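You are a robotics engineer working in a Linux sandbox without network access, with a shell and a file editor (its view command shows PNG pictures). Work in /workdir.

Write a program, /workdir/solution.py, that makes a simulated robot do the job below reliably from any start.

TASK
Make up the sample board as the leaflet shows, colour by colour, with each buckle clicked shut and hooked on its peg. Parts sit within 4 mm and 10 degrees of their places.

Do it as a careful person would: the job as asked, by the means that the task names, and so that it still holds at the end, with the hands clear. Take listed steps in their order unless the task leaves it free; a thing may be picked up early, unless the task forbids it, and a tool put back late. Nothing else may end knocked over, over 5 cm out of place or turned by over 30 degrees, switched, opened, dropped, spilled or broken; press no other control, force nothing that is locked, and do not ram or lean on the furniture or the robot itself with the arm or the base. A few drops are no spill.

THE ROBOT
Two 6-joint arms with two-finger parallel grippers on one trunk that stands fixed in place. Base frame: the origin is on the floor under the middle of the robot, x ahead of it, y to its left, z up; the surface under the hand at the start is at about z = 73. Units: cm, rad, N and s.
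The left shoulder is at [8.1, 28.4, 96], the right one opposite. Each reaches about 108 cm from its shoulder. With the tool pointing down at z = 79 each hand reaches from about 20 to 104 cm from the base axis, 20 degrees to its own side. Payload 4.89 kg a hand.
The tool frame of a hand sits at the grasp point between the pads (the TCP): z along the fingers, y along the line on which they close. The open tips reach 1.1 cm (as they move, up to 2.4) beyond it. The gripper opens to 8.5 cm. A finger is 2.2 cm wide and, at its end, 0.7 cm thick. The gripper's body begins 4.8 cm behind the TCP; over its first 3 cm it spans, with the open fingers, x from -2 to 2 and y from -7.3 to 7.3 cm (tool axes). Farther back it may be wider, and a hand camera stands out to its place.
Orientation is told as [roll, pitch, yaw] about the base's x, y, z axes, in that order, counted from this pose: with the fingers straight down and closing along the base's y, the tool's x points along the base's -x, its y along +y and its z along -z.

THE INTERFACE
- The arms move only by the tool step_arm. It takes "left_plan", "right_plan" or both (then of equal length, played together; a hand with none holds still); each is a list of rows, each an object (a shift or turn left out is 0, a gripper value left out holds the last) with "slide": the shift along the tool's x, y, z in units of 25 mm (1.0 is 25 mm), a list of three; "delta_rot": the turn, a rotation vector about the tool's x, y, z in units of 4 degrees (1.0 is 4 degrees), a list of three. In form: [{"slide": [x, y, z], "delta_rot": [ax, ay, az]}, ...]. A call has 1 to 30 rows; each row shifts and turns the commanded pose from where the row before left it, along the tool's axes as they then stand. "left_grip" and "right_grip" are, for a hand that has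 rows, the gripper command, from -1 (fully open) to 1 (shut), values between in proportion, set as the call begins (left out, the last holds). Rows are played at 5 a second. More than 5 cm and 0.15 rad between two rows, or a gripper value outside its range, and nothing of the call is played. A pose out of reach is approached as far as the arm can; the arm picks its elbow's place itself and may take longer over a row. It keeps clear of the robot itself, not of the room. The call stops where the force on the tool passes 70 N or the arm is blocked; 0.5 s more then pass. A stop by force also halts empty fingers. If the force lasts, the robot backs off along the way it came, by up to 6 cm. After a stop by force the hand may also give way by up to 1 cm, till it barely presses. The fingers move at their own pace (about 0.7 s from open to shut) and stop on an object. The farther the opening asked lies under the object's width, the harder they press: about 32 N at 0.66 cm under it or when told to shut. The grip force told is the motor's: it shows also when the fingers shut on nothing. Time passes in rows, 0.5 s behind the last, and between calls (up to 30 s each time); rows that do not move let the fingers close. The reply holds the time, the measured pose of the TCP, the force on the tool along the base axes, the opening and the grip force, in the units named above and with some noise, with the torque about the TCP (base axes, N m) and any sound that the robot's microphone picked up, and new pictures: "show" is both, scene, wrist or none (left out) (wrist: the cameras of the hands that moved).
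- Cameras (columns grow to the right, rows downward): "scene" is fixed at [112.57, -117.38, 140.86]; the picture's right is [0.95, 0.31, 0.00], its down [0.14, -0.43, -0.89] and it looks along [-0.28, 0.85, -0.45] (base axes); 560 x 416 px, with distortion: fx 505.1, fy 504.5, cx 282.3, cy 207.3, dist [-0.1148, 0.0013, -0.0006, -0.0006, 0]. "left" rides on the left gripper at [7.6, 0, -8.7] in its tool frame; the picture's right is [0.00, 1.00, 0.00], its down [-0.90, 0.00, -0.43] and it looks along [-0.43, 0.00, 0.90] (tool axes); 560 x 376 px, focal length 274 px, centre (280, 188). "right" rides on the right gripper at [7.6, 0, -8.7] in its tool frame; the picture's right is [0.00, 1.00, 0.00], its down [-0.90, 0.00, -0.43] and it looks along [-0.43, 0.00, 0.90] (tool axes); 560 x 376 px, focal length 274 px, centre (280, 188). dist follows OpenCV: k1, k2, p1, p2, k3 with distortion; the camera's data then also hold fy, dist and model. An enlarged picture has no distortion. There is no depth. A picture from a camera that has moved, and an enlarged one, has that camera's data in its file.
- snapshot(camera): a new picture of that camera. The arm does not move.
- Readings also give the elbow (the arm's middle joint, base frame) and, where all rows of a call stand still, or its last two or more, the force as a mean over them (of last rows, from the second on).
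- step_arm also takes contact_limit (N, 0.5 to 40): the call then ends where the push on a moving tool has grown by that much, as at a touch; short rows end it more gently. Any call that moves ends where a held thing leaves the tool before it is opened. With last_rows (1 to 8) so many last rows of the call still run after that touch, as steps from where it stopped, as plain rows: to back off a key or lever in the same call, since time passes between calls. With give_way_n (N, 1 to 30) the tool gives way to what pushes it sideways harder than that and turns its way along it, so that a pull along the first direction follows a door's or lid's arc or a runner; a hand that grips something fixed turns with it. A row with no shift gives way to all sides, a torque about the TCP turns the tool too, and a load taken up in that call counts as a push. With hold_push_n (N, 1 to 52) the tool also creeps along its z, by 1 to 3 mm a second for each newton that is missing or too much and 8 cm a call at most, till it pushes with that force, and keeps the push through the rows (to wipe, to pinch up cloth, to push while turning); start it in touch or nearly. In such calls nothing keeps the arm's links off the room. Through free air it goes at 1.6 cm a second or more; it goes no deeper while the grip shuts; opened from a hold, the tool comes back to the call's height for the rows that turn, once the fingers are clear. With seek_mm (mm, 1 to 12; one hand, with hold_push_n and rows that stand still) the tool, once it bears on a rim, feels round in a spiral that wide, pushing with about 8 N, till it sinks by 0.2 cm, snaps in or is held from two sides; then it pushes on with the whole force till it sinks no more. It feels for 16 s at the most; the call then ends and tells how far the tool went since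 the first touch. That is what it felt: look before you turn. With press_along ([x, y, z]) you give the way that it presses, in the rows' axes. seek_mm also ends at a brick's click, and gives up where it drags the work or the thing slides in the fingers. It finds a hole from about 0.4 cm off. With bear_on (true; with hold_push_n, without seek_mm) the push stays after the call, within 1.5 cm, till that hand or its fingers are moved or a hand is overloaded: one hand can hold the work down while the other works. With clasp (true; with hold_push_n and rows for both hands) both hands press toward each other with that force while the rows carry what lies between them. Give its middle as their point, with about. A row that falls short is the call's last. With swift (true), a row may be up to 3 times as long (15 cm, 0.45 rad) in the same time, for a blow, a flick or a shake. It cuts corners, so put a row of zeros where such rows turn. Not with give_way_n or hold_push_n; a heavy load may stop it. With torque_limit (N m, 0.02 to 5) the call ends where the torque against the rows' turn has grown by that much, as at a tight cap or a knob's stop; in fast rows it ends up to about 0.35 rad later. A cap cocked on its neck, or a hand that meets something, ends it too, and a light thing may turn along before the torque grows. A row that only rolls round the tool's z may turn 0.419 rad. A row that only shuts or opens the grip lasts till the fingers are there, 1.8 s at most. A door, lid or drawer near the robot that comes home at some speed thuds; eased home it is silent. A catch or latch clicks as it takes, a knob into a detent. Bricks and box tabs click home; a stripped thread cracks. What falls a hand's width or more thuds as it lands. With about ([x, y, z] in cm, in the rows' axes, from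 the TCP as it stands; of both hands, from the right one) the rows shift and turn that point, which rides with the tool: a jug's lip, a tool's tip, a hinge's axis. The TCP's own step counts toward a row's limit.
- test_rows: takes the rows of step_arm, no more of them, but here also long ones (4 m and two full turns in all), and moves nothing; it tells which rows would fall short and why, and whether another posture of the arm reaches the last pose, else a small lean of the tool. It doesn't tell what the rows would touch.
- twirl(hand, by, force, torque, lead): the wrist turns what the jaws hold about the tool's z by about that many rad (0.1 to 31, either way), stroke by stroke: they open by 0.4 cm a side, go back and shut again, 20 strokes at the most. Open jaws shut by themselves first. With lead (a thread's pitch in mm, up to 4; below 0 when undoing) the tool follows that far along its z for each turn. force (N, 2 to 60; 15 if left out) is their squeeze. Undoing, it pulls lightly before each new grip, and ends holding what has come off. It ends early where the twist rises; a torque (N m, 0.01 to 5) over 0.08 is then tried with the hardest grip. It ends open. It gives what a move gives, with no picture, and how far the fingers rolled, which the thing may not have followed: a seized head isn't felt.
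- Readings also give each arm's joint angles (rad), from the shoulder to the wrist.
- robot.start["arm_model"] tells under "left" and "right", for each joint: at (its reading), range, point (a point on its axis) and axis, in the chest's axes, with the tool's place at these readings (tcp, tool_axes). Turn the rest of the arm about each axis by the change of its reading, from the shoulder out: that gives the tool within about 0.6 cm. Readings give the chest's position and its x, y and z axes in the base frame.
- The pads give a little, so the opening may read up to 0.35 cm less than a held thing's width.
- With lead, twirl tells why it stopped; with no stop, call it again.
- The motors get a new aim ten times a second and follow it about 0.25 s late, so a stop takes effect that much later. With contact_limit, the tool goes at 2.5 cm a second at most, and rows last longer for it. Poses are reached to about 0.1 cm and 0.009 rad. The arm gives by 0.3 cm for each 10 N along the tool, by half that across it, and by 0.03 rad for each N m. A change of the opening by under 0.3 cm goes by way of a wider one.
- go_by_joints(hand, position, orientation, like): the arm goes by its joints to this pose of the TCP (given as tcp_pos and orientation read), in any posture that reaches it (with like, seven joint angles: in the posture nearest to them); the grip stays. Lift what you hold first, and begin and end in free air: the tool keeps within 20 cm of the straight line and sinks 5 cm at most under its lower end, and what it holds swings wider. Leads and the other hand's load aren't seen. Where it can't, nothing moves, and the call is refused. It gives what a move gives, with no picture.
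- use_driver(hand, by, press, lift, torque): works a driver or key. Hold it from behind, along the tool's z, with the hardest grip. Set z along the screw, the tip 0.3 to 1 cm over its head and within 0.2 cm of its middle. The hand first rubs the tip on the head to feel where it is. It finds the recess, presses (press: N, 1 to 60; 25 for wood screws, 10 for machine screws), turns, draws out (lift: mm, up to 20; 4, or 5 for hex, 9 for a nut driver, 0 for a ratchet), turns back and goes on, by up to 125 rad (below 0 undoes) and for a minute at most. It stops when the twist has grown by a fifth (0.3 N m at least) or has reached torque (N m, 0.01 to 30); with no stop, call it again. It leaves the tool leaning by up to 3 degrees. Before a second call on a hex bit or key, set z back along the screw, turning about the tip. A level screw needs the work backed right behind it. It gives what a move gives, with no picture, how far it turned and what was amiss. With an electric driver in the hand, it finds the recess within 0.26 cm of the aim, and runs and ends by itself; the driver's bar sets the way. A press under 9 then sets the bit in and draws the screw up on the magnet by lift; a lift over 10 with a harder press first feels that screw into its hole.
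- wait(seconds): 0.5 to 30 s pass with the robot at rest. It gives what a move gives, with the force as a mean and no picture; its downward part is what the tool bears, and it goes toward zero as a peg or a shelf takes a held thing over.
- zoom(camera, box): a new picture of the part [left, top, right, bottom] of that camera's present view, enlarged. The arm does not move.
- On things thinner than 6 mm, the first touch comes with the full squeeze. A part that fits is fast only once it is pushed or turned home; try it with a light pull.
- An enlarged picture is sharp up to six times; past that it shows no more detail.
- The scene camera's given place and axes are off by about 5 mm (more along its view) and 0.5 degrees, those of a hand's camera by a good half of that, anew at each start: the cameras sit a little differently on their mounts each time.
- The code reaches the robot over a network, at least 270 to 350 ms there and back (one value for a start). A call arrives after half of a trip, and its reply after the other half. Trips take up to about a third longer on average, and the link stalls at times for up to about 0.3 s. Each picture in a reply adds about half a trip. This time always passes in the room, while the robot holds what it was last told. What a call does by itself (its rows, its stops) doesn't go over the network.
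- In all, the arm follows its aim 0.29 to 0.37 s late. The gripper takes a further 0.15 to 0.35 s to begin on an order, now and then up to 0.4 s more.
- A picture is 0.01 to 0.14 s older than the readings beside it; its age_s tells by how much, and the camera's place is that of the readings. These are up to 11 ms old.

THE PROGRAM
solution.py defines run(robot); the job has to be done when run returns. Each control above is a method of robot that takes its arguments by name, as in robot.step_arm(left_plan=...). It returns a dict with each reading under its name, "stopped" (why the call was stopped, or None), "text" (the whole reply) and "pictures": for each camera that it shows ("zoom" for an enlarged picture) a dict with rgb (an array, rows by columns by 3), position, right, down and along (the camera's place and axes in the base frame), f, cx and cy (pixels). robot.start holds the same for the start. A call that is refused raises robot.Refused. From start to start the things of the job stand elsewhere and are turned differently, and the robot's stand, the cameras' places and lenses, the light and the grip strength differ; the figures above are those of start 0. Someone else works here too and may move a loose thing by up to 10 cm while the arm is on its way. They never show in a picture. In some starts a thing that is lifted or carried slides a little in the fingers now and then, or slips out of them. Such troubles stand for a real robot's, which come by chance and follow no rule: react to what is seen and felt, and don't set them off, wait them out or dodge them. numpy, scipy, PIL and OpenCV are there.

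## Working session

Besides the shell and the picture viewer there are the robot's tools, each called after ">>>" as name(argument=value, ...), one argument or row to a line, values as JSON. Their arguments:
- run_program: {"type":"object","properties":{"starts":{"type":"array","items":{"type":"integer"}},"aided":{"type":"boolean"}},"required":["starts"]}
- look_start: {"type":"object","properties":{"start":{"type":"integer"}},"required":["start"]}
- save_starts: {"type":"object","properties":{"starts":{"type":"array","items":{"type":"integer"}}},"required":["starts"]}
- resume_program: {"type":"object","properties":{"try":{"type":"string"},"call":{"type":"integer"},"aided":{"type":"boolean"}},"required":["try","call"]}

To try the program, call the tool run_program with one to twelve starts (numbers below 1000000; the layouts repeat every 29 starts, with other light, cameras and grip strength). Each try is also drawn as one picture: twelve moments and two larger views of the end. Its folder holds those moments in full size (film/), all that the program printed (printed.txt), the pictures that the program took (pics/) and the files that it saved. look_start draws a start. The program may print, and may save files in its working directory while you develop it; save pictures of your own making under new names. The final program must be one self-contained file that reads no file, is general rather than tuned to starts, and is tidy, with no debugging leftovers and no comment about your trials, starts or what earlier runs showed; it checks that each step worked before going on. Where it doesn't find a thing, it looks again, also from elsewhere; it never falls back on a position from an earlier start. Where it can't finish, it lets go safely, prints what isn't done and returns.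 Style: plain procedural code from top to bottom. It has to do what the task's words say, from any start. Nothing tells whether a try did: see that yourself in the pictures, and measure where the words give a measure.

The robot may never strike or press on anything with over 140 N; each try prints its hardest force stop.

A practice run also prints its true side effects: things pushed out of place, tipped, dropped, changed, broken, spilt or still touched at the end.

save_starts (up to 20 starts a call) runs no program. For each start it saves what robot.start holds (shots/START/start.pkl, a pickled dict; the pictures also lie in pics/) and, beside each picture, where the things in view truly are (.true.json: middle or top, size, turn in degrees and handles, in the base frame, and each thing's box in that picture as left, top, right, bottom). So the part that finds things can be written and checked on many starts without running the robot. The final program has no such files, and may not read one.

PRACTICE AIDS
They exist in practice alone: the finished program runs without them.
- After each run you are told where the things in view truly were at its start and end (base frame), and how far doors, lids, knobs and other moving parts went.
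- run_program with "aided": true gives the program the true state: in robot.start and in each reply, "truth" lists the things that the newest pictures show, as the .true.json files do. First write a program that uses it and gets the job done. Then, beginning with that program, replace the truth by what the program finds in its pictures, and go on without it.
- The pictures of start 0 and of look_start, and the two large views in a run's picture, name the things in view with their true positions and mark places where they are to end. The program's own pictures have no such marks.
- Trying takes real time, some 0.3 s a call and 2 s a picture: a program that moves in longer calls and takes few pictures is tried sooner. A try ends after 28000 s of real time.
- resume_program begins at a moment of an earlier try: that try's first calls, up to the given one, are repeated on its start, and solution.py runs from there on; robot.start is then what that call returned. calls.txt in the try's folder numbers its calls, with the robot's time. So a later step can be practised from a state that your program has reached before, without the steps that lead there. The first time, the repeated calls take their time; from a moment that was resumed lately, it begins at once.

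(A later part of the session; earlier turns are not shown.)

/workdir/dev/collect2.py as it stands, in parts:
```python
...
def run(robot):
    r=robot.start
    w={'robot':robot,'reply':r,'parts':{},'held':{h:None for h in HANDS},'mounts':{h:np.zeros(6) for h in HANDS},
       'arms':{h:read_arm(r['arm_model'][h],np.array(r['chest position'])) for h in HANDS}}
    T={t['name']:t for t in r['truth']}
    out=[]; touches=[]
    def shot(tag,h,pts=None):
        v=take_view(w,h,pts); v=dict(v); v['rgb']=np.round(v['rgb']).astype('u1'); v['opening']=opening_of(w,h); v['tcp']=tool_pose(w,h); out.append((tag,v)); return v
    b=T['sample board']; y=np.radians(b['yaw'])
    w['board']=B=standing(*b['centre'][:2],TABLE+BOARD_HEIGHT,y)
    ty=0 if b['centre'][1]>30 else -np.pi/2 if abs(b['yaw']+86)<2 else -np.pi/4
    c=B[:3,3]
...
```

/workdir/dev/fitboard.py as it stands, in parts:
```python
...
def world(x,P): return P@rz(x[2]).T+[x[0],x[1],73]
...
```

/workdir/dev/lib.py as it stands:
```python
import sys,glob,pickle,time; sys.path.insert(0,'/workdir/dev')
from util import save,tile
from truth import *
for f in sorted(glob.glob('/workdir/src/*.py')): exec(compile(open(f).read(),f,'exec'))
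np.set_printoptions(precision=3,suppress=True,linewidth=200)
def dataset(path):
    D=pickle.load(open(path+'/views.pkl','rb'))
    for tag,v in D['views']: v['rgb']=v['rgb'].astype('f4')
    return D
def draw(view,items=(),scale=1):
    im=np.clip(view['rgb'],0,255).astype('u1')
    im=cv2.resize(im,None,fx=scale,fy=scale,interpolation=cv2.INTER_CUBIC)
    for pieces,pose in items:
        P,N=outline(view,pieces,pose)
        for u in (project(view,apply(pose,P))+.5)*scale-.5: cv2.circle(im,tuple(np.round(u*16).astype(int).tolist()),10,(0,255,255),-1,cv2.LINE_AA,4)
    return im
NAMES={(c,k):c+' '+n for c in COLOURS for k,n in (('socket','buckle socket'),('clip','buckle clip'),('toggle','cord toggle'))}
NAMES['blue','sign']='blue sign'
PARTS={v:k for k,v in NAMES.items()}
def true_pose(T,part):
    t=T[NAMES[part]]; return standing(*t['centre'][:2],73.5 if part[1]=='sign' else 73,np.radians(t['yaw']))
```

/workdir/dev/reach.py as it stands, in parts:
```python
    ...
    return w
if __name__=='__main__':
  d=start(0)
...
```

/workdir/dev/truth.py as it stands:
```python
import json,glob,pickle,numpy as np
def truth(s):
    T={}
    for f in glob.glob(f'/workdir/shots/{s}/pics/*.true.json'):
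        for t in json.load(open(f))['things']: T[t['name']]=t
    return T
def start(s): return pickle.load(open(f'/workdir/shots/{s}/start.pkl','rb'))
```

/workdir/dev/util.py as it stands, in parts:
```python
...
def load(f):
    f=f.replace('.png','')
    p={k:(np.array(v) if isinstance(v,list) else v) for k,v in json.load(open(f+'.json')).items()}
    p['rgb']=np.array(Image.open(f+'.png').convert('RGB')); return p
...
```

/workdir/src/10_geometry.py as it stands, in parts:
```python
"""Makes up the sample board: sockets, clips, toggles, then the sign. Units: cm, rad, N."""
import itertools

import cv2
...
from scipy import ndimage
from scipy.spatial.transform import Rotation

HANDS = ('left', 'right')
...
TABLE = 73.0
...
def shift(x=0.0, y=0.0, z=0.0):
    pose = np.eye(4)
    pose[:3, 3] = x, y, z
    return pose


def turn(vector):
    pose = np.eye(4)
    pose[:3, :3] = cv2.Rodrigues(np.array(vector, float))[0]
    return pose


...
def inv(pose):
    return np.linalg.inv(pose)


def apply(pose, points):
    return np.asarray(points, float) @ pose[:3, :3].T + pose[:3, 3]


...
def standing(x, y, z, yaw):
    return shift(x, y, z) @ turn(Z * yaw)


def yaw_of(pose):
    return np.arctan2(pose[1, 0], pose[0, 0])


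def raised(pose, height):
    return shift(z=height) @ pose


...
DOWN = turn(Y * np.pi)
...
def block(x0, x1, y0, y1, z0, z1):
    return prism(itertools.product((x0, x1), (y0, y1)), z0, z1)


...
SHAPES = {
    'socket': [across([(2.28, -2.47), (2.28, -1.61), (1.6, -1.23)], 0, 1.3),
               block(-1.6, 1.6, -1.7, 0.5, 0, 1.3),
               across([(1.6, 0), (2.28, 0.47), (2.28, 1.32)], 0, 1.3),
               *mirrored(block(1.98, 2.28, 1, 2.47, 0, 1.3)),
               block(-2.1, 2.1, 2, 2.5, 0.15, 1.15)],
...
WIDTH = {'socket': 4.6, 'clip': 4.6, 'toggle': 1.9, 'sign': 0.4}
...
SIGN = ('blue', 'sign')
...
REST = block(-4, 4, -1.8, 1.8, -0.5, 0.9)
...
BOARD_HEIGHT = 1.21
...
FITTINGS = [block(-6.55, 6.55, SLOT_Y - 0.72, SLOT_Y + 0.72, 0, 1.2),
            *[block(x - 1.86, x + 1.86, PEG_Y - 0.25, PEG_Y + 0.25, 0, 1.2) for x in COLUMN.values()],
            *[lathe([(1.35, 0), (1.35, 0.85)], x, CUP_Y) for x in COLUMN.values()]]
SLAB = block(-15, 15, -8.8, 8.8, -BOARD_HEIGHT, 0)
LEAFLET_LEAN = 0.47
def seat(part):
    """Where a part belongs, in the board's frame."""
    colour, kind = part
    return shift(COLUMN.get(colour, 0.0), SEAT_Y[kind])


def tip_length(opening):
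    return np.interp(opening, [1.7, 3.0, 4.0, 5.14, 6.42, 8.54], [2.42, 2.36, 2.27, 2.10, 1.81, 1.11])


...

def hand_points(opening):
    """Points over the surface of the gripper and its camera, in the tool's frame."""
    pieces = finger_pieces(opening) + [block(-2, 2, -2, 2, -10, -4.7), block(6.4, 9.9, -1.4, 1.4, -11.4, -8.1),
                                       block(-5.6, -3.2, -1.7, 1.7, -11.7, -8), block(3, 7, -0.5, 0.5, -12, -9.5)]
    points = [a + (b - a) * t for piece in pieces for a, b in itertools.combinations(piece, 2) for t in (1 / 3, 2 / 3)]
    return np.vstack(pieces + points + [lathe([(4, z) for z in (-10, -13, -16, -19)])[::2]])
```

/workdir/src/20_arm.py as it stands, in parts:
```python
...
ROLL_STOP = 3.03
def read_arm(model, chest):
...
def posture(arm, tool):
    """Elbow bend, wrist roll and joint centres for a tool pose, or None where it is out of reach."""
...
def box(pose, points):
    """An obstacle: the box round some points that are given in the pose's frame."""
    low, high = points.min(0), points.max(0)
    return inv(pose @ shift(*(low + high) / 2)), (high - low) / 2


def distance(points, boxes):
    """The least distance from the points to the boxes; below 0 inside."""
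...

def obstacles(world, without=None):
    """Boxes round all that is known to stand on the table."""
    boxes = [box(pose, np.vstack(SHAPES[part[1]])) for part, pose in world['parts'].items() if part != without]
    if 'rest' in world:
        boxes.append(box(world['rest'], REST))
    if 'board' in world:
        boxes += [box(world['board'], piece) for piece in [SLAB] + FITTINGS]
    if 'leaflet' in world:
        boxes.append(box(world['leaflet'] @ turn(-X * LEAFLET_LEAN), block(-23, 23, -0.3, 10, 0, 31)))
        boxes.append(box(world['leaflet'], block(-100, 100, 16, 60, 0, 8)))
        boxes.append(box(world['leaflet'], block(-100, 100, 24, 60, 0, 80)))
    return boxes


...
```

View /tmp/a.png

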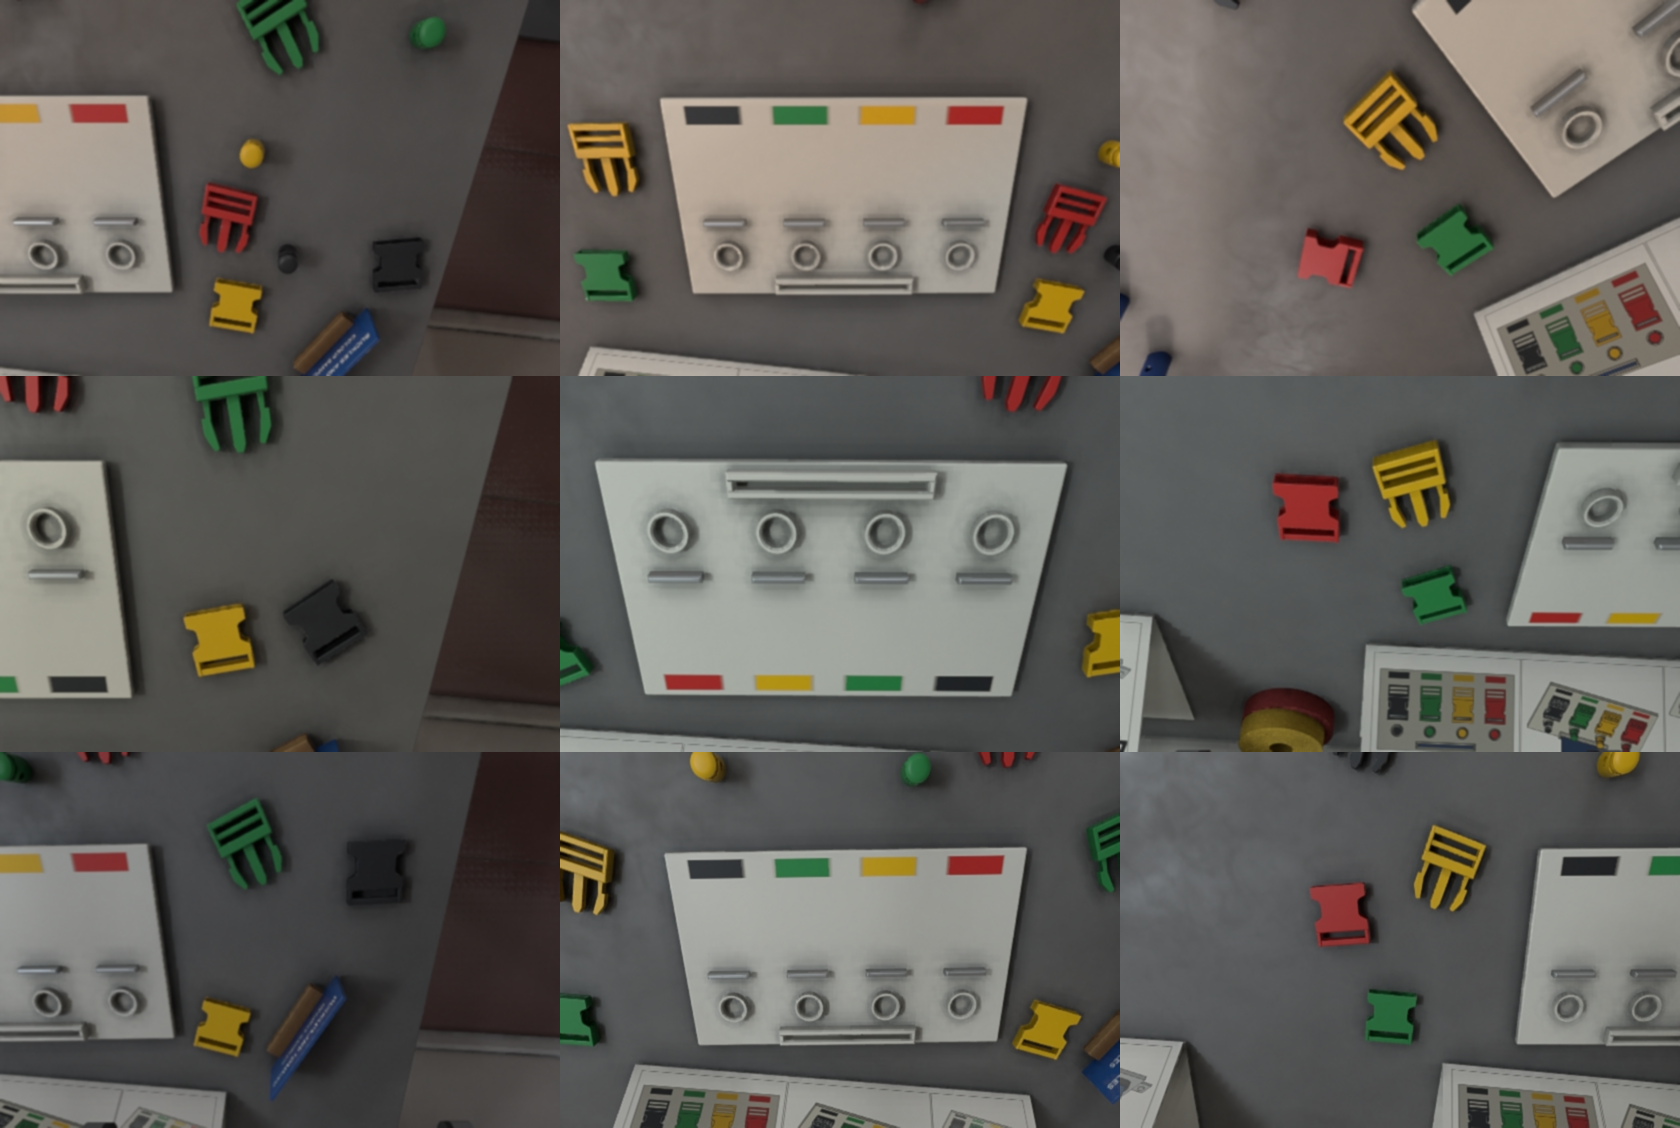

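```bash
cd /workdir; python3 - <<'E'
s=open('src/10_geometry.py').read()
s=s.replace("import itertools\n","import functools\nimport itertools\n")
s=s.replace("def hand_points(opening):","@functools.lru_cache(None)\ndef hand_points(opening):")
s=s.replace("from scipy.spatial.transform","from scipy.spatial import Delaunay\nfrom scipy.spatial.transform")
open('src/10_geometry.py','w').write(s)
s=open('src/20_arm.py').read()
a=s.index("def obstacles")
s=s[:a]+'''def obstacles(world, without=()):
    """Boxes round all that is known to stand on the table, and round the space behind the leaflet."""
    boxes = [box(pose, np.vstack(SHAPES[part[1]])) for part, pose in world['parts'].items() if part not in without]
    if 'rest' in world:
        boxes.append(box(world['rest'], REST))
    if 'board' in world:
        boxes += [box(world['board'], piece) for piece in FITTINGS + [SLAB] * ('slab' not in without)]
    if 'leaflet' in world:
        boxes += [box(world['leaflet'] @ turn(-X * LEAFLET_LEAN), block(-22, 22, -0.3, 10, 0, 31)),
                  box(world['leaflet'], block(-100, 100, 6.5, 60, 0, 5.5)),
                  box(world['leaflet'], block(-100, 100, 17, 60, 0, 80))]
    return boxes


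def room(world, hand, tool, points, boxes, roll=ROLL_STOP - 0.12):
    """Clearance of the hand (its points) and the arm at a tool pose, and the posture; -inf where out of reach."""
    state = posture(world['arms'][hand], tool)
    if state is None or abs(state['roll']) > roll:
        return -np.inf, None
    placed = apply(tool, points)
    body = placed[points[:, 2] < -4]
    joints = state['joints']
    return min(distance(placed, boxes), distance(body, boxes) - 0.6, body[:, 2].min() - TABLE - 1,
               distance(joints, boxes) - 6.5, joints[:, 2].min() - TABLE - 7), state
'''
open('src/20_arm.py','w').write(s)
E
cat > src/40_plan.py <<'E'


# ---------------------------------------------------------------- choosing grasps

HOVER = 4.5
LANE = 3.75


def grasp_at(point, heading, lean, lowest, width, cost=0.0, skew=0.0):
    """A way to hold a part. The pads' middle line passes through the point, the camera lies opposite the
    heading and the pads' lower corner is at the given height. With skew, the closing pads turn the part."""
    back = (point[2] - lowest - 1.1 * abs(np.sin(lean))) / np.cos(lean) - tip_length(width)
    tool, approach = (standing(*point, heading + extra) @ turn(-Y * lean) @ DOWN @ shift(z=back) for extra in (0, skew))
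    return {'tool': tool, 'approach': approach, 'width': width, 'spare': round(4 * abs(np.tan(skew)), 1),
            'cost': cost + 0.8 * abs(lean) + 4 * abs(skew)}


@functools.lru_cache(None)
def grasps(kind, seating):
    """Ways to hold a part, the best first: those that can seat it, or all that can move it."""
    leans, width = np.radians(np.arange(-50, 51, 5)), WIDTH[kind]
    if kind == 'toggle':
        ways = [grasp_at((0, 0, 2.3), heading, lean, 1.5 - 0.6 * abs(np.sin(lean)), width)
                for heading in np.radians(np.arange(0, 360, 15)) for lean in leans[2:-2:2]]
    elif kind == 'sign':
        ways = [grasp_at((x, 0, 5), heading, lean, 3.3, width, abs(x) / 8)
                for heading in (0, np.pi) for lean in np.radians(np.arange(-65, 66, 5)) for x in (0, -2, 2, -4, 4)]
    else:
        spots = {'socket': ((1.3, 0), (-0.55, 0.25), (-1.7, 0.6)), 'clip': ((-1.7, 0),)}[kind]
        skews = np.radians((0,) if seating else (0, -8, 8, -16, 16))
        ways = [grasp_at((0, y, 0.9), heading, lean, 0.25, width, cost, skew)
                for heading in (-np.pi / 2, np.pi / 2) for lean in leans for y, cost in spots for skew in skews]
        if not seating:
            length, spots = {'socket': (5.0, (0, -1.4, 1.4)), 'clip': (6.0, (0,))}[kind]
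            ways += [grasp_at((x, 0, 0.9), heading, lean, 0.25, length, 0.3 + abs(x) / 5, skew)
                     for heading in (0, np.pi) for lean in leans for x in spots for skew in skews]
    return sorted(ways, key=lambda way: way['cost'])


def effort(world, hand, tool, opening, boxes, floor):
    """How awkward it is to work at a tool pose, coming from above; inf where it can't be done."""
    points = hand_points(round(opening, 1))
    clear, state = room(world, hand, tool, points, boxes)
    if clear < 0.15 or apply(tool, points)[:, 2].min() < floor + 0.1:
        return np.inf
    if any(room(world, hand, raised(tool, height), points, boxes)[0] < 0.15 for height in (1.5, HOVER)):
        return np.inf
    return 1.5 * max(0, 0.9 - clear) + 2 * max(0, 0.6 - state['bend']) + 2 * max(0, abs(state['roll']) - 2.6)


def on_board(world, pose):
    x, y, z = apply(inv(world['board']), pose[:3, 3])
    return abs(x) < 15 and abs(y) < 8.8 and z > -0.4


def pick_effort(world, hand, part, pose, way):
    """The effort of picking a part up from a pose, and how far to open the fingers for it."""
    aboard = on_board(world, pose)
    boxes, floor = obstacles(world, (part, 'slab' * aboard)), TABLE + BOARD_HEIGHT * aboard
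    for extra, penalty in ((1.5, 0), (0.9, 0.5)):
        opening = way['width'] + way['spare'] + extra
        cost = effort(world, hand, pose @ way['approach'], opening, boxes, floor)
        if cost < np.inf:
            return cost + penalty, opening
    return np.inf, None


def seat_effort(world, hand, part, tool_on_part):
    """The effort of seating a part that is held so, and its seat (of two, where it may face either way)."""
    colour, kind = part
    boxes, floor = obstacles(world, (part, 'slab')), TABLE + BOARD_HEIGHT
    options = []
    for place in [seat(part)] + [seat(part) @ turn(Z * np.pi)] * (kind in ('toggle', 'sign')):
        stops = (0, -LANE) if kind == 'clip' else (0,)
        options.append((max(effort(world, hand, world['board'] @ place @ shift(y=y) @ tool_on_part,
                                   WIDTH[kind] + 0.9, boxes, floor) for y in stops), place))
    return min(options, key=lambda option: option[0])


def direct_plan(world, part, pose, seatable=None):
    """The best way to take the part from the pose straight to its seat, or None."""
    best = {'cost': np.inf}
    for way, hand in seatable or itertools.product(grasps(part[1], True), world['hands']):
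        if way['cost'] >= best['cost']:
            break
        if posture(world['arms'][hand], pose @ way['approach']):
            cost, opening = pick_effort(world, hand, part, pose, way)
            cost += way['cost'] + 0.1 * (hand != world['active'])
            if cost < best['cost']:
                cost += seat_effort(world, hand, part, way['tool'])[0]
            if cost < best['cost']:
                best = {'cost': cost, 'part': part, 'hand': hand, 'way': way, 'opening': opening, 'spot': None}
    return best if best['cost'] < np.inf else None


def free_spots(world, part):
    """Free places on the table among those where things stood, the roomiest and nearest first."""
    known = np.array(world['ground'])
    grid = np.mgrid[known[:, 0].min():known[:, 0].max():2, known[:, 1].min():known[:, 1].max():2].reshape(2, -1).T
    boxes, spots = obstacles(world, (part,)), []
    for x, y in grid[Delaunay(known).find_simplex(grid) >= 0]:
        clear = distance(np.array([[x, y, TABLE + 0.6]]), boxes)
        far = min(np.hypot(*((x, y) - world['arms'][hand]['base'][:2])) for hand in world['hands'])
        if clear > 4.5:
            spots.append((min(clear, 8) - abs(far - 70) / 12, x, y))
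    return [(x, y, TABLE) for _, x, y in sorted(spots, reverse=True)]


def spot_for(world, hand, part, tool_on_part, width, wanted):
    """A free pose on the table where a part held so can be put down and which is wanted, or None."""
    boxes = obstacles(world, (part,))
    for point in free_spots(world, part)[:80]:
        poses = [standing(*point, yaw) for yaw in np.radians(np.arange(0, 360, 20))]
        costs = [effort(world, hand, pose @ tool_on_part, width + 1.5, boxes, TABLE) for pose in poses]
        for index in np.argsort(costs):
            if costs[index] < 1.5 and wanted(poses[index]):
                return poses[index]
    return None


def staged_plan(world, part, wanted=None):
    """A way to bring the part to a free place from which it can be seated (or which is wanted), or None."""
    pose = world['parts'][part]
    if wanted is None:
        seatable = [(way, hand) for way, hand in itertools.product(grasps(part[1], True), world['hands'])
                    if seat_effort(world, hand, part, way['tool'])[0] < np.inf]

        def wanted(spot):
            return seatable and direct_plan(world, part, spot, seatable[:40]) is not None

    picks = []
    for way, hand in itertools.product(grasps(part[1], False), world['hands']):
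        if posture(world['arms'][hand], pose @ way['approach']):
            cost, opening = pick_effort(world, hand, part, pose, way)
            if cost < np.inf:
                picks.append({'cost': cost + way['cost'], 'part': part, 'hand': hand, 'way': way, 'opening': opening})
    for pick in sorted(picks, key=lambda pick: pick['cost'])[:4]:
        spot = spot_for(world, pick['hand'], part, pick['way']['tool'], pick['way']['width'], wanted)
        if spot is not None:
            return {**pick, 'spot': spot}
    return None


def clearing_plan(world, part):
    """A way to move the nearest loose neighbour that can be moved away from the part, or None."""
    place = world['parts'][part][:3, 3]
    loose = [near for near in world['parts'] if near not in (part, SIGN) and near not in world['seated']]
    for near in sorted(loose, key=lambda near: np.linalg.norm(world['parts'][near][:3, 3] - place)):
        if np.linalg.norm(world['parts'][near][:3, 3] - place) < 13:
            plan = staged_plan(world, near, lambda spot: np.linalg.norm(spot[:3, 3] - place) > 15)
            if plan:
                return plan
    return None


def choose(world, todo):
    """The next move for one of these parts: straight to its seat, else to a better place, else clearing round it."""
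    plans = [plan for plan in (direct_plan(world, part, world['parts'][part]) for part in todo) if plan]
    if plans:
        return min(plans, key=lambda plan: plan['cost'])
    for planner, part in itertools.product((staged_plan, clearing_plan), todo):
        plan = planner(world, part) if (planner, part) != (staged_plan, SIGN) else None
        if plan:
            return plan
    return None
E
cat > dev/plantest.py <<'E'
import sys; sys.path.insert(0,'/workdir/dev')
from lib import *
import os
LEAF=pickle.load(open('/workdir/dev/leaf.pkl','rb')) if os.path.exists('/workdir/dev/leaf.pkl') else {}
def true_world(s):
    T=truth(s); d=start(s); b=T['sample board']
    w={'arms':{h:read_arm(d['arm_model'][h],np.array(d['chest position'])) for h in HANDS},'held':{h:None for h in HANDS},'seated':set(),'active':'right'}
    w['board']=standing(*b['centre'][:2],TABLE+BOARD_HEIGHT,np.radians(b['yaw']))
    w['parts']={p:true_pose(T,p) for p in NAMES}; w['rest']=w['parts'][SIGN]
    ty=0 if b['centre'][1]>30 else -np.pi/2 if s==19 else -np.pi/4
    F=standing(*b['centre'][:2],73,ty)
    back=max([15]+[apply(inv(F),p[:3,3])[1]+4 for p in w['parts'].values() if abs(apply(inv(F),p[:3,3])[0])<22])
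    w['leaflet']=LEAF.get(s,F@shift(0,back))
    w['hands']=[h for h in HANDS if np.linalg.norm((w['board'][:3,3]-w['arms'][h]['base'])[:2])<108]
    w['ground']=[p[:2,3] for p in w['parts'].values()]
    return w
def tag(p): return p['part'][0][0].replace('b','k')+p['hand'][0].upper()+'%d'%round(np.degrees(np.arccos(-p['way']['tool'][2,2])))+('/%.1f'%p['cost'] if p['cost']>1.5 else '')
if __name__=='__main__':
  for s in ([int(a) for a in sys.argv[1:]] or range(29)):
    w=true_world(s); out=[]; t=time.time()
    for kind in ('socket','clip','toggle','sign'):
        for n in range(10):
            todo=[p for p in NAMES if p[1]==kind and p not in w['seated']]
            if not todo: break
            p=choose(w,todo)
            if not p: out.append('FAIL%s'%todo); break
            w['active']=p['hand']
            if p['spot'] is None: out.append(tag(p)); w['parts'][p['part']]=w['board']@seat(p['part']); w['seated'].add(p['part'])
            else: out.append('[%s%s w%.0f]'%(tag(p),p['part'][1][0] if p['part'][1]!=kind else '',p['way']['width']*10)); w['parts'][p['part']]=p['spot']
        out.append('|')
    print('%2d'%s,*out,'%.0fs'%(time.time()-t),flush=True)
E
(python3 dev/plantest.py $(seq 0 14) > /tmp/p1 & python3 dev/plantest.py $(seq 15 28) > /tmp/p2; wait); cat /tmp/p1 /tmp/p2
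```

```text
Traceback (most recent call last):
  File "/workdir/dev/plantest.py", line 25, in <module>
    p=choose(w,todo)
  File "/workdir/src/40_plan.py", line 158, in choose
    plans = [plan for plan in (direct_plan(world, part, world['parts'][part]) for part in todo) if plan]
                              ^^^^^^^^^^^^^^^^^^^^^^^^^^^^^^^^^^^^^^^^^^^^^^^^^^^^^^^^^^^^^^^^^
  File "/workdir/src/40_plan.py", line 158, in <genexpr>
    plans = [plan for plan in (direct_plan(world, part, world['parts'][part]) for part in todo) if plan]
                               ~~~~~~~~~~~^^^^^^^^^^^^^^^^^^^^^^^^^^^^^^^^^^^
  File "/workdir/src/40_plan.py", line 87, in direct_plan
    cost, opening = pick_effort(world, hand, part, pose, way)
                    ~~~~~~~~~~~^^^^^^^^^^^^^^^^^^^^^^^^^^^^^^
  File "/workdir/src/40_plan.py", line 59, in pick_effort
    boxes, floor = obstacles(world, (part, 'slab' * aboard)), TABLE + BOARD_HEIGHT * aboard
                                           ~~~~~~~^~~~~~~~
TypeError: can't multiply sequence by non-int of type 'numpy.bool'
Traceback (most recent call last):
  File "/workdir/dev/plantest.py", line 25, in <module>
    p=choose(w,todo)
  File "/workdir/src/40_plan.py", line 158, in choose
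    plans = [plan for plan in (direct_plan(world, part, world['parts'][part]) for part in todo) if plan]
                              ^^^^^^^^^^^^^^^^^^^^^^^^^^^^^^^^^^^^^^^^^^^^^^^^^^^^^^^^^^^^^^^^^
  File "/workdir/src/40_plan.py", line 158, in <genexpr>
    plans = [plan for plan in (direct_plan(world, part, world['parts'][part]) for part in todo) if plan]
                               ~~~~~~~~~~~^^^^^^^^^^^^^^^^^^^^^^^^^^^^^^^^^^^
  File "/workdir/src/40_plan.py", line 87, in direct_plan
    cost, opening = pick_effort(world, hand, part, pose, way)
                    ~~~~~~~~~~~^^^^^^^^^^^^^^^^^^^^^^^^^^^^^^
  File "/workdir/src/40_plan.py", line 59, in pick_effort
    boxes, floor = obstacles(world, (part, 'slab' * aboard)), TABLE + BOARD_HEIGHT * aboard
                                           ~~~~~~~^~~~~~~~
TypeError: can't multiply sequence by non-int of type 'numpy.bool'
```

```bash
cd /workdir; sed -i "s/boxes, floor = obstacles(world, (part, 'slab' \* aboard)), TABLE/boxes, floor = obstacles(world, (part, 'slab') if aboard else (part,)), TABLE/" src/40_plan.py
export OMP_NUM_THREADS=1 OPENBLAS_NUM_THREADS=1; (python3 dev/plantest.py $(seq 0 14) > /tmp/p1 & python3 dev/plantest.py $(seq 15 28) > /tmp/p2; wait); cat /tmp/p1 /tmp/p2
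```

```text
 0 yR0 kR15 rR30 gR35 | gR0 yR0 rR0 kR5 | rR10 yR10 gR10 kR20 | kL15 | 27s
 1 kR0 yR0 gR35 rR50 | yR0 kR0 rR0 gR0 | yR0 gR0 kR10 rR10 | kR0 | 31s
 2 kR0 yR0 gR15 rR25 | gR0 yR0 kR0 rR0 | rR0 yR0 gR0 kR0 | kR5 | 34s
 3 yL0 kL50 gL20 [rL35 w50] rL0 | rL0 gL0 yL5 kL20 | rL0 yL0 kL0 gL10 | kL0 | 26s
 4 kR0 yR5 gR50 rR50 | rR0 gR0 yR35 kR35 | rR0 yR0 kR10 gR0 | kR0 | 32s
 5 kR0 yR0 rR25 gR40 | yR0 kR0 gR0 rR0 | gR0 rR0 kR0 yR0 | kR0 | 30s
 6 yL0 kL15 gL30 [rL30 w50] rL0 | rL0 gL0 yL0 [kL10 w60] kL0 | rL0 yL0 gL0 kL0 | kL5 | 31s
 7 rR0 kR0 yR0 gR20 | kR0 rR0 gR0 yR35 | yR0 gR0 kR0 rR0 | kR0 | 36s
 8 kR5 yR10 rR40 [gR45/1.9 w50] gR0 | gR0 kR0 rR0 yR35 | rR0 yR0 gR10 kR20 | kL20 | 29s
 9 yR0 kR15 rR50 gR50/2.0 | rR0 gR0 kR5 yR5 | rR0 gR10 kR20 yR40/2.5 | kR25 | 22s
10 kR0 yR5 [rR45/2.5 w46] rR15 [gR45/2.1 w50] gR0 | gR10 kR0 rR30 [yR30 w60] yR20 | kR0 gR0 rR10 yR20 | kL15 | 24s
11 yR5 kR10 gR50/1.6 [rR50/2.2 w50] rL0 | rL0 kR0 gR0 yR35 | yR10 gR10 kR20 rR30 | kL15 | 29s
12 yR0 kR0 gR40 [rR40/2.1 w50] rR0 | gR0 kR0 rR0 yR35 | yR0 gR0 rR0 kR10 | kR5 | 34s
13 yL25 kL30 gL15 [rL35 w50] rL0 | rL0 gL0 yL5 [kL15 w60] kL0 | rL0 yL0 gL0 kL0 | kL0 | 28s
14 yR0 kR15 gR35 rR35 | gR0 rR0 kR5 yR35 | rR0 yR10 gR10 kR20 | kL35 | 35s
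15 kR0 yR15 rR35 gR35 | kR0 rR0 gR0 yR5 | rR0 yR0 gR0 kR0 | kR0 | 29s
16 kR0 yR15 rR10 gR25 | yR0 gR0 rR5 kR0 | rR0 gR0 kR0 yR10 | kR0 | 37s
17 kR0 yR5 gR40 rR40 | gR0 kR0 yR35 rL15 | kR0 gR10 yR20 rR30 | kR20 | 31s
18 yR0 kR10 gR50/2.3 [rR30 w50] rR0 | kR0 rR0 gR0 yR35 | rR0 yL0 gR10 kR20 | kL10 | 39s
19 gR5 rR10 kR25 yL35/1.8 | rL0 gL35 yR0 kR0 | kR0 yR10 gR10 rR10 | FAIL[('blue', 'sign')] | 40s
20 yR5 kR10 rR40 gR40 | gR0 kR0 rR0 yR10 | rL0 yR10 gR10 kR20 | kL25 | 35s
21 kL15 yL0 [rL30 w50] rL0 [gL15 w50] gL0 | yL0 gL0 rL0 kL5 | gL0 kL0 rL10 yL10 | kL0 | 28s
22 kR5 yR5 rR40/1.6 gR35/1.6 | kR0 gR0 rR0 yR5 | yR0 rL0 gR10 kR20 | kL15 | 26s
23 yR0 kR15 rR35 gR45 | rR0 gR0 kR0 yR35 | yR10 gR10 kR20 rR30/2.2 | kL35 | 17s
24 yL0 gR40 kR0 [rR35 w50] rR0 | rR0 yR0 gR0 kR0 | gR0 rR0 yR0 kR10 | kL5 | 41s
25 kR0 yR0 gR50 rR40/1.6 | rR0 kR0 yR0 gR0 | rR0 gR0 kR0 yR0 | kR0 | 35s
26 yR0 kR5 rR25 gR30 | rR0 kR0 yR0 gR0 | rR0 yR0 gR0 kR10 | kR10 | 35s
27 yR0 kR5 rR10 gR50 | kR0 rR0 gR0 yR35 | rR0 gR0 kR10 yR20 | FAIL[('blue', 'sign')] | 28s
28 kR0 yR0 gR35/1.8 [rR50 w46] rR0 | gR0 kR0 rR5 yR5 | yR0 kR0 gR0 rR0 | kR10 | 35s
```

```bash
cd /workdir; export OMP_NUM_THREADS=1 OPENBLAS_NUM_THREADS=1; cat > /tmp/t1.py <<'E'
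import sys; sys.path.insert(0,'/workdir/dev')
from plantest import *
for s in (19,27,9,14,23):
    w=true_world(s)
    for p in NAMES:
        if p!=SIGN: w['parts'][p]=w['board']@seat(p)
    P=w['parts'][SIGN]; print(s,P[:3,3],np.degrees(yaw_of(P)),'leaf',w['leaflet'][:3,3],'in leaflet frame',apply(inv(w['leaflet']),P[:3,3]))
    for h in HANDS:
        pk=[];st=[];rp=[];rs=[]
        for way in grasps('sign',True):
            T=way['tool']; lab='%+d%s@%.0f'%(round(np.degrees(np.arctan2(T[0,2],-T[2,2]))),'^' if T[2,0]>0 else 'v',T[0,3]+T[0,2]/T[2,2]*(5-T[2,3]))
            if posture(w['arms'][h],P@T): rp.append(lab)
            if any(posture(w['arms'][h],w['board']@seat(SIGN)@turn(Z*a)@T) for a in(0,np.pi)): rs.append(lab)
            if pick_effort(w,h,SIGN,P,way)[0]<9: pk.append(lab)
            if seat_effort(w,h,SIGN,T)[0]<9: st.append(lab)
        print(' ',h,'pick',len(rp),len(pk),pk[:8],'seat',len(rs),len(st),st[:8])
E
python3 /tmp/t1.py
```

```text
19 [93.4 16.  73.5] -28.0 leaf [102.7 -12.4  73. ] in leaflet frame [-28.4  -9.3   0.5]
  left pick 140 125 ['+0v@0', '+0v@0', '+5v@-0', '+5^@-0', '+10v@0', '+10^@-0', '+15v@-0', '+15^@-0'] seat 0 0 []
  right pick 0 0 [] seat 156 110 ['-35^@0', '+35v@-0', '+35^@-0', '-35v@0', '-40^@-0', '+40v@0', '+40^@0', '-40v@-0']
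27 [78.3 28.4 73.5] -1.0 leaf [94.607  0.307 73.   ] in leaflet frame [-31.396   8.335   0.5  ]
  left pick 214 0 [] seat 240 204 ['-10^@0', '+10v@0', '+10^@-0', '-10v@0', '-15^@0', '+15v@-0', '+15^@-0', '-15v@0']
  right pick 48 0 [] seat 270 244 ['+0v@0', '+0v@0', '-5^@0', '+5v@-0', '+5^@-0', '-5v@0', '-10^@0', '+10v@0']
9 [75.6 17.3 73.5] -19.0 leaf [97.907 -1.093 73.   ] in leaflet frame [-28.779  -2.767   0.5  ]
  left pick 210 99 ['+0v@0', '-5^@0', '+5v@-0', '-10^@0', '+10v@0', '-15^@0', '+15v@-0', '+0v@-2'] seat 200 148 ['-20^@-0', '+20v@0', '+20^@0', '-20v@-0', '-25^@0', '+25v@-0', '+25^@0', '-25v@0']
  right pick 140 129 ['+5v@-0', '+5^@-0', '+10v@0', '+10^@-0', '+15v@-0', '+15^@-0', '+0v@-2', '+0v@-2'] seat 240 206 ['-10^@0', '+10v@0', '+10^@-0', '-10v@0', '-15^@0', '+15v@-0', '+15^@-0', '-15v@0']
14 [73.9 21.3 73.5] 33.0 leaf [99.507 -0.893 73.   ] in leaflet frame [-33.8    -2.413   0.5  ]
  left pick 258 175 ['+0v@0', '+0v@0', '-5^@0', '+5v@-0', '+5^@-0', '-5v@0', '-10^@0', '+10v@0'] seat 176 142 ['-25^@0', '+25v@-0', '+25^@0', '-25v@0', '-30^@-0', '+30v@0', '+30^@0', '-30v@-0']
  right pick 130 60 ['+5v@-0', '+10v@0', '+15v@-0', '+0v@-2', '+20v@0', '+5v@-2', '+25v@-0', '+10v@-2'] seat 148 116 ['-30^@-0', '+30v@0', '+30^@0', '-30v@-0', '-35^@0', '+35v@-0', '+35^@-0', '-35v@0']
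23 [67.7 15.2 73.5] -19.0 leaf [99.307 -1.793 73.   ] in leaflet frame [-34.365 -10.333   0.5  ]
  left pick 246 116 ['+0v@0', '-5^@0', '+5v@-0', '-10^@0', '+10v@0', '-15^@0', '+15v@-0', '+0v@-2'] seat 176 138 ['-25^@0', '+25v@-0', '+25^@0', '-25v@0', '-30^@-0', '+30v@0', '+30^@0', '-30v@-0']
  right pick 200 187 ['+0v@0', '+0v@0', '-5^@0', '+5v@-0', '+5^@-0', '-5v@0', '-10^@0', '+10v@0'] seat 176 148 ['-25^@0', '+25v@-0', '+25^@0', '-25v@0', '-30^@-0', '+30v@0', '+30^@0', '-30v@-0']
```

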